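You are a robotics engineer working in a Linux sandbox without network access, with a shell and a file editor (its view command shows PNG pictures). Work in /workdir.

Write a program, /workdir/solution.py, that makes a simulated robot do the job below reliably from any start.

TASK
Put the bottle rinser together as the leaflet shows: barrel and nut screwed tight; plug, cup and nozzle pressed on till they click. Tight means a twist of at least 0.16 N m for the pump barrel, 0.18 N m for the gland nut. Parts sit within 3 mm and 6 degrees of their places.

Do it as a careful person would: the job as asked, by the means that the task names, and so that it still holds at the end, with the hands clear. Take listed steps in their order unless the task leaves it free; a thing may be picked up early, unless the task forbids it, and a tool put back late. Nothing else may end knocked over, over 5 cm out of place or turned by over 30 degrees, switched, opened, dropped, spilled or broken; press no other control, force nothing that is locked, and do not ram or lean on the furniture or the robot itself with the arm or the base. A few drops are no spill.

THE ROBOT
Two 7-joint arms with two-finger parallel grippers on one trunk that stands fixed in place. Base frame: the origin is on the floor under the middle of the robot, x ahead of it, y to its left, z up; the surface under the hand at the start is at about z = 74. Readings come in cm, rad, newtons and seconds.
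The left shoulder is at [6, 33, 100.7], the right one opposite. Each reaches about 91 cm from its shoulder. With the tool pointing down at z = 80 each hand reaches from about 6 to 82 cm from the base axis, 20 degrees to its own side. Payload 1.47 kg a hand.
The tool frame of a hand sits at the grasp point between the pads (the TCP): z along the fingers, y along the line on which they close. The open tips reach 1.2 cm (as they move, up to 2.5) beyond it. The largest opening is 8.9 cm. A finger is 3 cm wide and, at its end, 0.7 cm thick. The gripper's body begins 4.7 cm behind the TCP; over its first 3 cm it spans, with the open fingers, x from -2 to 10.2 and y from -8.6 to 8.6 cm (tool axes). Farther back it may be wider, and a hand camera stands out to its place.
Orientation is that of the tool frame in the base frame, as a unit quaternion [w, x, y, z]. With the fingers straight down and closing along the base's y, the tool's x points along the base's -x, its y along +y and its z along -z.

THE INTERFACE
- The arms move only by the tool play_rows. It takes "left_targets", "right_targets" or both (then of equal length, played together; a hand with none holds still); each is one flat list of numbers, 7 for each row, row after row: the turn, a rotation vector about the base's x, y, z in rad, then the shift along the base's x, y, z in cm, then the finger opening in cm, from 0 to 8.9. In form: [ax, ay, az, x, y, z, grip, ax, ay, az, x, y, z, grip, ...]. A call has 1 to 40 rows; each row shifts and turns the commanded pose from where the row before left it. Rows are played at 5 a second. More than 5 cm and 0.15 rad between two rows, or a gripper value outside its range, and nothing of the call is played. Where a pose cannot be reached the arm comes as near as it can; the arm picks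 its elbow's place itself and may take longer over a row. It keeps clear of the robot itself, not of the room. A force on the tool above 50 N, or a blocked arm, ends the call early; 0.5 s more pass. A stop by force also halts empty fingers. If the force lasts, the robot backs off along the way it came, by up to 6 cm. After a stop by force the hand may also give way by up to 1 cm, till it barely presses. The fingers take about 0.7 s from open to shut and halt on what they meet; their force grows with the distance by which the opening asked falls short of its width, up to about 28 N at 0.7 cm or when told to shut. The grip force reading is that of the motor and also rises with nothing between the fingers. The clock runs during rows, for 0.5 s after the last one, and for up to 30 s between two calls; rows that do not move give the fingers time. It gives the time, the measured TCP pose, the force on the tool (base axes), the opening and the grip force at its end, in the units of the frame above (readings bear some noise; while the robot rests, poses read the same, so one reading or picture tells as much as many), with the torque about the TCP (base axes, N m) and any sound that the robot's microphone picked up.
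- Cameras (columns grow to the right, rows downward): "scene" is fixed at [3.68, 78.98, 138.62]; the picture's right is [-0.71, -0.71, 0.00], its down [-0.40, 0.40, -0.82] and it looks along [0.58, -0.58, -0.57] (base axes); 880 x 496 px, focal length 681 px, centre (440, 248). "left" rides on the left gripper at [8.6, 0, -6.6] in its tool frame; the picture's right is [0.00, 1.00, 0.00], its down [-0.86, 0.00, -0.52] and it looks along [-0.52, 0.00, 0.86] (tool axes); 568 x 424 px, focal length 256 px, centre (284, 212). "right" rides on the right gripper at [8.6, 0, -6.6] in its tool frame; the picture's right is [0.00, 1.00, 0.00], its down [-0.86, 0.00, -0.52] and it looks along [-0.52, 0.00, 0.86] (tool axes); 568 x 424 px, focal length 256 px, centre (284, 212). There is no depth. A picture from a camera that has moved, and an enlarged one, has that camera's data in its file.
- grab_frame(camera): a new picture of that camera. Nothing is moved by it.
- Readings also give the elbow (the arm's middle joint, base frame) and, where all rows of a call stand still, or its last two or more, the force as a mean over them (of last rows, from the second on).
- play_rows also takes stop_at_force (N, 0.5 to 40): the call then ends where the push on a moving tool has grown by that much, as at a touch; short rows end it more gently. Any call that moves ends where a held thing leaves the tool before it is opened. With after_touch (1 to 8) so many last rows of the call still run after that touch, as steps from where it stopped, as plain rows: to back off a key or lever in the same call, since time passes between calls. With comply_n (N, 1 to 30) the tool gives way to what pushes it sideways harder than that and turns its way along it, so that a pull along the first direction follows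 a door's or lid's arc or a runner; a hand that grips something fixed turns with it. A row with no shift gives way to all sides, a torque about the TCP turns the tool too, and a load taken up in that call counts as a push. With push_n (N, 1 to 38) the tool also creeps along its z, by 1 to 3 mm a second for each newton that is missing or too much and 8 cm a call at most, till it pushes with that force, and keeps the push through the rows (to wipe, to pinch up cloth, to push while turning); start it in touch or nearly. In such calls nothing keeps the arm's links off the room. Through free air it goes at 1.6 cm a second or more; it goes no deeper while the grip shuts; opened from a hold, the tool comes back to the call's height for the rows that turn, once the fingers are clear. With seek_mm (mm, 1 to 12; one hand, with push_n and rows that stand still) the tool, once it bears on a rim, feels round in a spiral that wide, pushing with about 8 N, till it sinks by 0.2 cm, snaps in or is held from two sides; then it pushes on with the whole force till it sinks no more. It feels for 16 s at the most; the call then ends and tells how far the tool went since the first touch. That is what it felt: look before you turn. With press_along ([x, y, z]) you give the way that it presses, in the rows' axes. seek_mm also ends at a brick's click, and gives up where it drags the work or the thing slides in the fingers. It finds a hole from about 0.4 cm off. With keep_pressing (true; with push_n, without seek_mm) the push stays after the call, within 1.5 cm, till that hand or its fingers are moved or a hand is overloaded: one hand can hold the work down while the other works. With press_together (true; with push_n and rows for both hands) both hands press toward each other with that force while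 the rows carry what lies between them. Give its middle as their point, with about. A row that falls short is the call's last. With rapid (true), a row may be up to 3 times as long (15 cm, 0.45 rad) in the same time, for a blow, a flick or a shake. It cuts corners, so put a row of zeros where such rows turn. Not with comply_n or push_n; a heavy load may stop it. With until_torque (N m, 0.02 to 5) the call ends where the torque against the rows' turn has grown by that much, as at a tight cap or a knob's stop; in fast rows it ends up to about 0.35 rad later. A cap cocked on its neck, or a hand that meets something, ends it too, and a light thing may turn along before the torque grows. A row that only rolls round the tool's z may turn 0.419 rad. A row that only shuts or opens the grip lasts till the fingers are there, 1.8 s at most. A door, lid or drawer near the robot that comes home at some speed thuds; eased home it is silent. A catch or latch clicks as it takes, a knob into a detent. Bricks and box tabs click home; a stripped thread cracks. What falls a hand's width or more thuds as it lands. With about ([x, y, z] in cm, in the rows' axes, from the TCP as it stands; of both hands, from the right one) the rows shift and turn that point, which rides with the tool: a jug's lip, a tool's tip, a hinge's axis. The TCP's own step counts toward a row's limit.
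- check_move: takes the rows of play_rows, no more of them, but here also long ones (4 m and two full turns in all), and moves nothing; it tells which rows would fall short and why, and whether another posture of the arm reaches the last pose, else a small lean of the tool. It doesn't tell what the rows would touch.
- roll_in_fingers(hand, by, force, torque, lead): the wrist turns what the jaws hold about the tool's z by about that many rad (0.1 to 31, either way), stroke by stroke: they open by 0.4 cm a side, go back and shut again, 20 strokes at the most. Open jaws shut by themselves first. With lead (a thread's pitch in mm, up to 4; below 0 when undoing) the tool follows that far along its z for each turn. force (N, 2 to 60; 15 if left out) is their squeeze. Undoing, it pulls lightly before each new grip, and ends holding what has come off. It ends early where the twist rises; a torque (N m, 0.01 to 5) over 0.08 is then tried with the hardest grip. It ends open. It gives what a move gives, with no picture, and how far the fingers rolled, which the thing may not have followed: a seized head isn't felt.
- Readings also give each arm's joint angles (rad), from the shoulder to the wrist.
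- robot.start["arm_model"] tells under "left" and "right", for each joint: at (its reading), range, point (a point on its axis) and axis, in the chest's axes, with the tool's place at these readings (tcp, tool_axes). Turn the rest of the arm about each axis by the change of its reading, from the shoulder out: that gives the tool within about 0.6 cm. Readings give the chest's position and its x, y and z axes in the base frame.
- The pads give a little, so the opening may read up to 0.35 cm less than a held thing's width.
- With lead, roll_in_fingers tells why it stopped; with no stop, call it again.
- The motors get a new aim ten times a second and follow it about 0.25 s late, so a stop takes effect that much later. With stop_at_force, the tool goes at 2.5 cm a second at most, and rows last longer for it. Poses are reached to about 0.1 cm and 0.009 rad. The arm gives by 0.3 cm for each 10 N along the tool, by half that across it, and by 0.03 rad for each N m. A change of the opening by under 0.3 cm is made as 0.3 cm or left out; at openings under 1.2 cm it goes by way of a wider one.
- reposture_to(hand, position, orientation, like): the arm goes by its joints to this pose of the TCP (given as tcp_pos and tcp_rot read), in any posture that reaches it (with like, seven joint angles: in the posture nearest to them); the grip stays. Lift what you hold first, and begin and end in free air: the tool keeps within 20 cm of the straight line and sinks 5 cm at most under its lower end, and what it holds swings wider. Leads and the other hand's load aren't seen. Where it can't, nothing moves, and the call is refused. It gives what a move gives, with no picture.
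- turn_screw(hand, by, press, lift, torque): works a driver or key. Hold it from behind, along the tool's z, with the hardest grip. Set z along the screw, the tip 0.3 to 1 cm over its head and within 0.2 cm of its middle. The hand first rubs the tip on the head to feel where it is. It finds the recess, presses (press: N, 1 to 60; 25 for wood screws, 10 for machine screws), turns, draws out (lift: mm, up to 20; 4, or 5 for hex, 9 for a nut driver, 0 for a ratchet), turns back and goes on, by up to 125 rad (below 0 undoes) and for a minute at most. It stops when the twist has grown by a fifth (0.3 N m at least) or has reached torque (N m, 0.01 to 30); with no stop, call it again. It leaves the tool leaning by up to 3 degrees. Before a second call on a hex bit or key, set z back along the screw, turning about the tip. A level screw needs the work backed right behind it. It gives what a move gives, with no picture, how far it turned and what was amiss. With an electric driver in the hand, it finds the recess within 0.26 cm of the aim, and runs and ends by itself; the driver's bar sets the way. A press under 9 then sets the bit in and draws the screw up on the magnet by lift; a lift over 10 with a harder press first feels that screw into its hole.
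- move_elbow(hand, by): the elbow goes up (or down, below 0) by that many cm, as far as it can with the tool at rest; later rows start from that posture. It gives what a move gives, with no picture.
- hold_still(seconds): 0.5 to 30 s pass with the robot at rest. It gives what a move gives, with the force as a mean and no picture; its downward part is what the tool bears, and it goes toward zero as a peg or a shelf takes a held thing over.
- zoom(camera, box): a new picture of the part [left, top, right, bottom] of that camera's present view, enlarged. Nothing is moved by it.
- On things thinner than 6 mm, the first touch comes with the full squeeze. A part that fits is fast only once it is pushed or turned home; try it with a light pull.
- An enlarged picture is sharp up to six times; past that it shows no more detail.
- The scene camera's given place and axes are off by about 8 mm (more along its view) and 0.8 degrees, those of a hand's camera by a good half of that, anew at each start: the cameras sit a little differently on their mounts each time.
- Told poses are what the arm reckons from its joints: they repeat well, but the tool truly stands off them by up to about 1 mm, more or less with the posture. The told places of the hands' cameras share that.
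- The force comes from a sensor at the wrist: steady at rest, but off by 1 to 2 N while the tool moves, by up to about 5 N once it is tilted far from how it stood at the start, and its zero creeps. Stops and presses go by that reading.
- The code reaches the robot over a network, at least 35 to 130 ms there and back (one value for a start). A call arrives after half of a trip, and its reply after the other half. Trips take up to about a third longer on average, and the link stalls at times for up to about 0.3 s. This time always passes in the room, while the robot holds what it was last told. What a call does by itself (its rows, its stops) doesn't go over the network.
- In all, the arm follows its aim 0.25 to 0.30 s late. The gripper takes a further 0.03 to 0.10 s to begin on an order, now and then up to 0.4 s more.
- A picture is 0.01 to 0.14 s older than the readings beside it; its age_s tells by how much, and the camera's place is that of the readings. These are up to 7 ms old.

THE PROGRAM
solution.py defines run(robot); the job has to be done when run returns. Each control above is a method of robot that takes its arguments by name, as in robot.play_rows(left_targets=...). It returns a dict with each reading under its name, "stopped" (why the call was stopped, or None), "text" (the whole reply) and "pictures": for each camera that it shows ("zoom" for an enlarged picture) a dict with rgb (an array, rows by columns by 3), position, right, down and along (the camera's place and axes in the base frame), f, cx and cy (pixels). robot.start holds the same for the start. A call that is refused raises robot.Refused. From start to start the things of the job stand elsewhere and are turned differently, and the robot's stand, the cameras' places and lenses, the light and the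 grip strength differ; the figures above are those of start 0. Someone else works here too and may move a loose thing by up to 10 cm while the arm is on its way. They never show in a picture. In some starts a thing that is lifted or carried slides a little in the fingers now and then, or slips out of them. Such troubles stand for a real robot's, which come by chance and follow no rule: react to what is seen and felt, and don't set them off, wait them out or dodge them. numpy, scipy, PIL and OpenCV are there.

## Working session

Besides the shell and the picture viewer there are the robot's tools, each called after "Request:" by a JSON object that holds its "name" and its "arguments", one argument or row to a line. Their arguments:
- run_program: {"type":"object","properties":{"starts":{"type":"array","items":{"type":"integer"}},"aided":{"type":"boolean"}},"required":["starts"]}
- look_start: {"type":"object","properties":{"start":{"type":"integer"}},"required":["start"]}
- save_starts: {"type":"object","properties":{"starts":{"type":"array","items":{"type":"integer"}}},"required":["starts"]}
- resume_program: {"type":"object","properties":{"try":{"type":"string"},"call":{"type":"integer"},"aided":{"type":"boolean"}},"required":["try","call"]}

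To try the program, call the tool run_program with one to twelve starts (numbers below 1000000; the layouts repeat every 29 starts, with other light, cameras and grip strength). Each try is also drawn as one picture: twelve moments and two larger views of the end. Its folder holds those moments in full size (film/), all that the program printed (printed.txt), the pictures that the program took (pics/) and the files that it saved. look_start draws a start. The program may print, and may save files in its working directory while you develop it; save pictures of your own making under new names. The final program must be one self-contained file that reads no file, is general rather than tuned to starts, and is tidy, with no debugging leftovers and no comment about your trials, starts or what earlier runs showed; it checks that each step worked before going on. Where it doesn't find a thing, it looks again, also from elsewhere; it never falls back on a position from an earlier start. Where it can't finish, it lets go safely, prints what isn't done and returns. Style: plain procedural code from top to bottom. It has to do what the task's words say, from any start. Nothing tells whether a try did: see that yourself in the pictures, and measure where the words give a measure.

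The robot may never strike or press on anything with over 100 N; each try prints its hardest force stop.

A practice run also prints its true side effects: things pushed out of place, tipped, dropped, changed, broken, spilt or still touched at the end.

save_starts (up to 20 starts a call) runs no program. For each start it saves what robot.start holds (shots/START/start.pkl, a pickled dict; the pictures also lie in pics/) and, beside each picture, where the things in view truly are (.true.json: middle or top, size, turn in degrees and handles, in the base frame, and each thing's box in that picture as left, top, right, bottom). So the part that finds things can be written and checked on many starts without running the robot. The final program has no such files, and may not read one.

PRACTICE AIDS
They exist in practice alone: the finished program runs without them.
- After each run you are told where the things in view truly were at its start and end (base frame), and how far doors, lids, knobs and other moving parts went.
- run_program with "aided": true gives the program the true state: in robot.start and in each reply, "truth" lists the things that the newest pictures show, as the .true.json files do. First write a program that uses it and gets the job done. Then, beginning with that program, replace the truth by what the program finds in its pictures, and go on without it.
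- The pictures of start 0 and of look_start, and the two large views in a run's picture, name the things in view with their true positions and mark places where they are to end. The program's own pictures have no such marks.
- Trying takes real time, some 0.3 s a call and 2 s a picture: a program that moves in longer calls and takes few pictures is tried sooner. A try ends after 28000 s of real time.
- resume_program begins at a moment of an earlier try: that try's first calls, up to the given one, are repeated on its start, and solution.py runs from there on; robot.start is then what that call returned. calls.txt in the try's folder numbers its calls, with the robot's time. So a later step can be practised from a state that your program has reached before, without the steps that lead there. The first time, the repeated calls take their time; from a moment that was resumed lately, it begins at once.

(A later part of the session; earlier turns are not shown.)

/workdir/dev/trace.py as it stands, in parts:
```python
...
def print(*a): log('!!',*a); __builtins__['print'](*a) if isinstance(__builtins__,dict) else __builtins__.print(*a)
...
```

View /workdir/runs/071_start153/film.png

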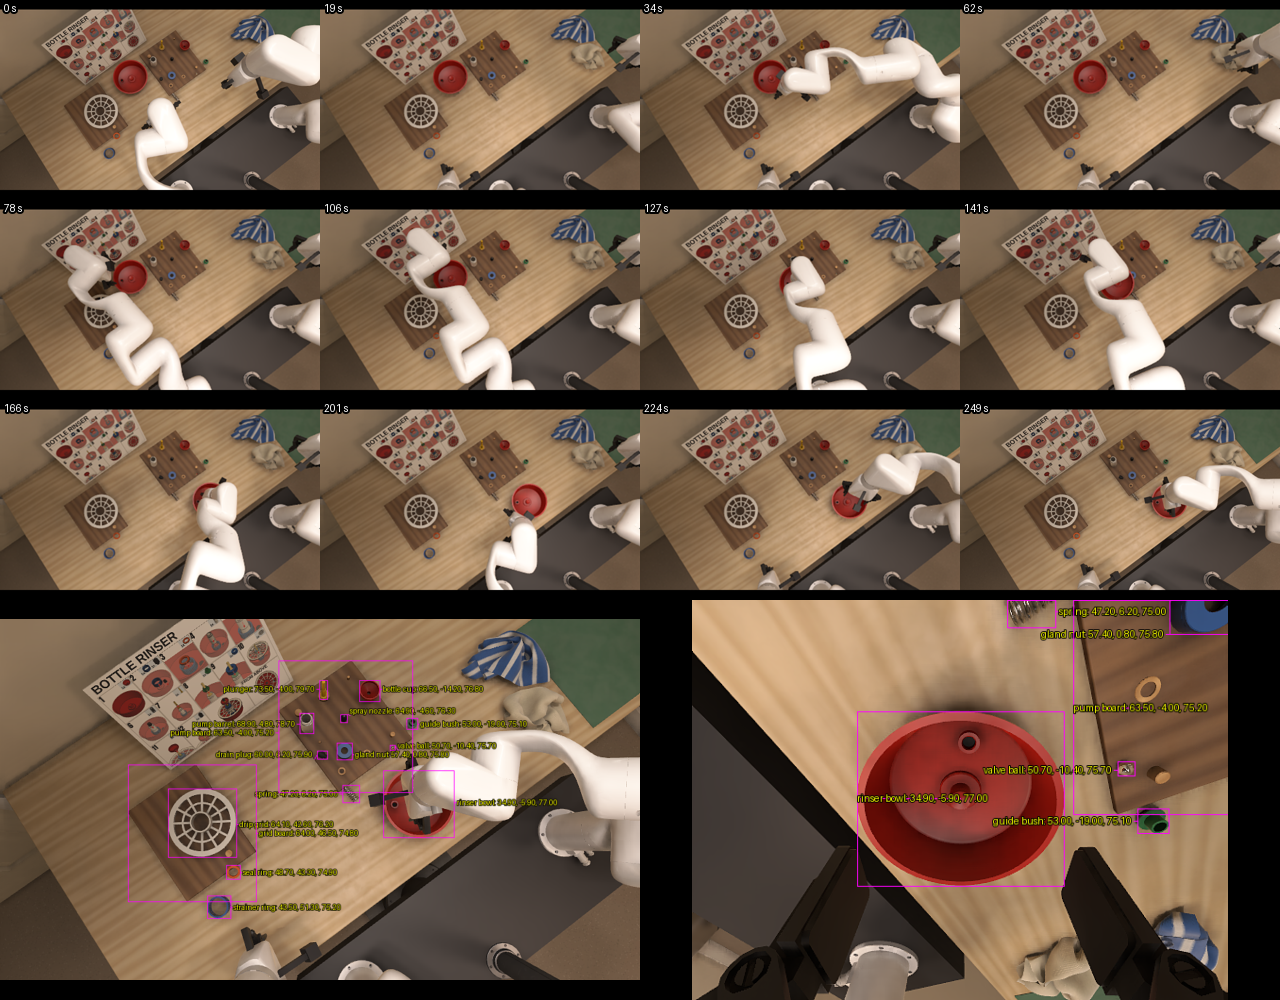

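```bash
cd /workdir && python3 - <<'E'
import glob,os,time
for r in ('052','053','054','055','056','057','058','059','060','067','068','069','070','071'):
    out=[]
    for d in sorted(glob.glob(f'runs/{r}_*')):
        ts=[os.path.getmtime(f) for f in glob.glob(d+'/**',recursive=True) if os.path.isfile(f)]
        ts=[t for t in ts if t>1e9]
        calls=sum(1 for _ in open(d+'/calls.txt'))
        out.append(f"{time.strftime('%H:%M',time.gmtime(min(ts)))}+{(max(ts)-min(ts))/60:.0f}/{calls}")
    print(r,out)
E
python3 - <<'E'
import ast,builtins,symtable
src=open('/workdir/solution.py').read()
top=symtable.symtable(src,'s','exec')
defined={s.get_name() for s in top.get_symbols() if s.is_assigned() or s.is_imported() or s.is_namespace()}|set(dir(builtins))
def walk(t):
    for s in t.get_symbols():
        if s.is_referenced() and s.is_global() and s.get_name() not in defined: print('UNDEFINED',s.get_name(),t.get_name())
    for c in t.get_children(): walk(c)
walk(top); print('names checked')
E
for d in runs/*/; do if ! grep -q "development" $d/solution.py 2>/dev/null; then echo clean $d; fi; done | tail -12
```

```text
052 ['00:46+6/291']
053 ['00:53+4/464']
054 ['00:59+5/325']
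055 ['01:05+25/847', '01:05+27/858', '01:06+27/879', '01:05+30/990', '01:06+29/994', '01:06+28/928', '01:06+34/1081', '01:05+29/890', '01:06+29/1010', '01:06+29/988']
056 ['01:42+24/630', '01:42+45/980', '01:44+41/930', '01:43+40/933', '01:42+48/1096', '01:44+36/860', '01:43+37/901', '01:42+43/986', '01:43+40/920', '01:43+39/919']
057 ['02:34+22/513']
058 ['02:59+21/546']
059 ['03:27+4/505']
060 ['03:36+39/919', '03:37+41/990', '03:36+16/489', '03:35+41/938', '03:35+42/945', '03:36+41/989', '03:37+47/1111', '03:35+39/912', '03:35+38/851', '03:36+44/945']
067 ['05:08+38/855', '05:07+35/906', '05:07+41/934', '05:08+46/1033', '05:06+39/882', '05:06+41/880', '05:06+39/911', '05:07+48/1156', '05:07+40/855', '05:06+41/919']
068 ['06:00+46/827', '06:00+43/723']
069 ['07:04+35/839', '07:02+40/969', '07:03+44/969', '07:02+39/923', '07:04+41/1068', '07:03+40/967', '07:03+39/997', '07:02+42/1089', '07:02+45/977', '07:03+30/806']
070 ['08:05+67/1124', '08:06+52/877', '08:05+58/960', '08:05+55/914', '08:04+60/897', '08:05+55/915', '08:06+54/879', '08:04+61/968', '08:04+62/935', '08:06+12/228', '08:04+56/888', '08:06+65/1092']
071 ['09:20+9/158']
names checked
clean runs/067_start124/
clean runs/067_start125/
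clean runs/069_start136/
clean runs/069_start137/
clean runs/069_start138/
clean runs/069_start139/
clean runs/069_start140/
clean runs/069_start141/
clean runs/069_start142/
clean runs/069_start143/
clean runs/069_start144/
clean runs/069_start157/
```

```bash
cd /workdir && cmp solution.py tmp/cand_071.py && python3 -c "import solution; print(solution.run)" && grep -niE "debug|trial|todo|truth|earlier run|practi|log\(|/workdir|imwrite|\.save\(" solution.py; grep -n "print(" solution.py; sed -n 1,16p solution.py; tail -n 2 runs/070_start1{45,46,47,48,49,50,51,52,53,54}/printed.txt
```

```text
<function run at 0x7fdb6106ad40>
367:    return np.log(cv2.GaussianBlur(view.rgb.astype(np.float32), (0, 0), max(sigma, 0.7)) + dark)
706:        return [(picture.max(axis=2) < np.log(level)) & (abs(red + blue) < 0.25) & (blue < 0.1)
2318:            print(trouble)
2334:    print("Not fitted: " + ", ".join(undone) if undone else "The rinser is together.")
"""Puts the bottle rinser together in the order of its leaflet.

Lengths are in cm, angles in rad, forces in N. A pose is a 4 x 4 matrix; a part's pose has its
origin in the middle of its foot and its z along its axis.
"""
import heapq
from functools import cache
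from itertools import chain, islice, permutations
from types import SimpleNamespace

import cv2
import numpy as np
from scipy.spatial.transform import Rotation

HANDS = ("left", "right")
SIDE = {"left": 1, "right": -1}
==> runs/070_start145/printed.txt <==
The rinser is together.

==> runs/070_start146/printed.txt <==
The rinser is together.

==> runs/070_start147/printed.txt <==
the plug is no longer where it was
The rinser is together.

==> runs/070_start148/printed.txt <==
The rinser is together.

==> runs/070_start149/printed.txt <==
the bush is no longer where it was
The rinser is together.

==> runs/070_start150/printed.txt <==
The rinser is together.

==> runs/070_start151/printed.txt <==
the nut won't go in
The rinser is together.

==> runs/070_start152/printed.txt <==
the nut is no longer where it was
The rinser is together.

==> runs/070_start153/printed.txt <==
the bowl is nowhere to be seen
Not fitted: bowl, strainer, plug, seal, barrel, ball, spring, plunger, bush, nut, grid, cup, nozzle

==> runs/070_start154/printed.txt <==
The rinser is together.
```

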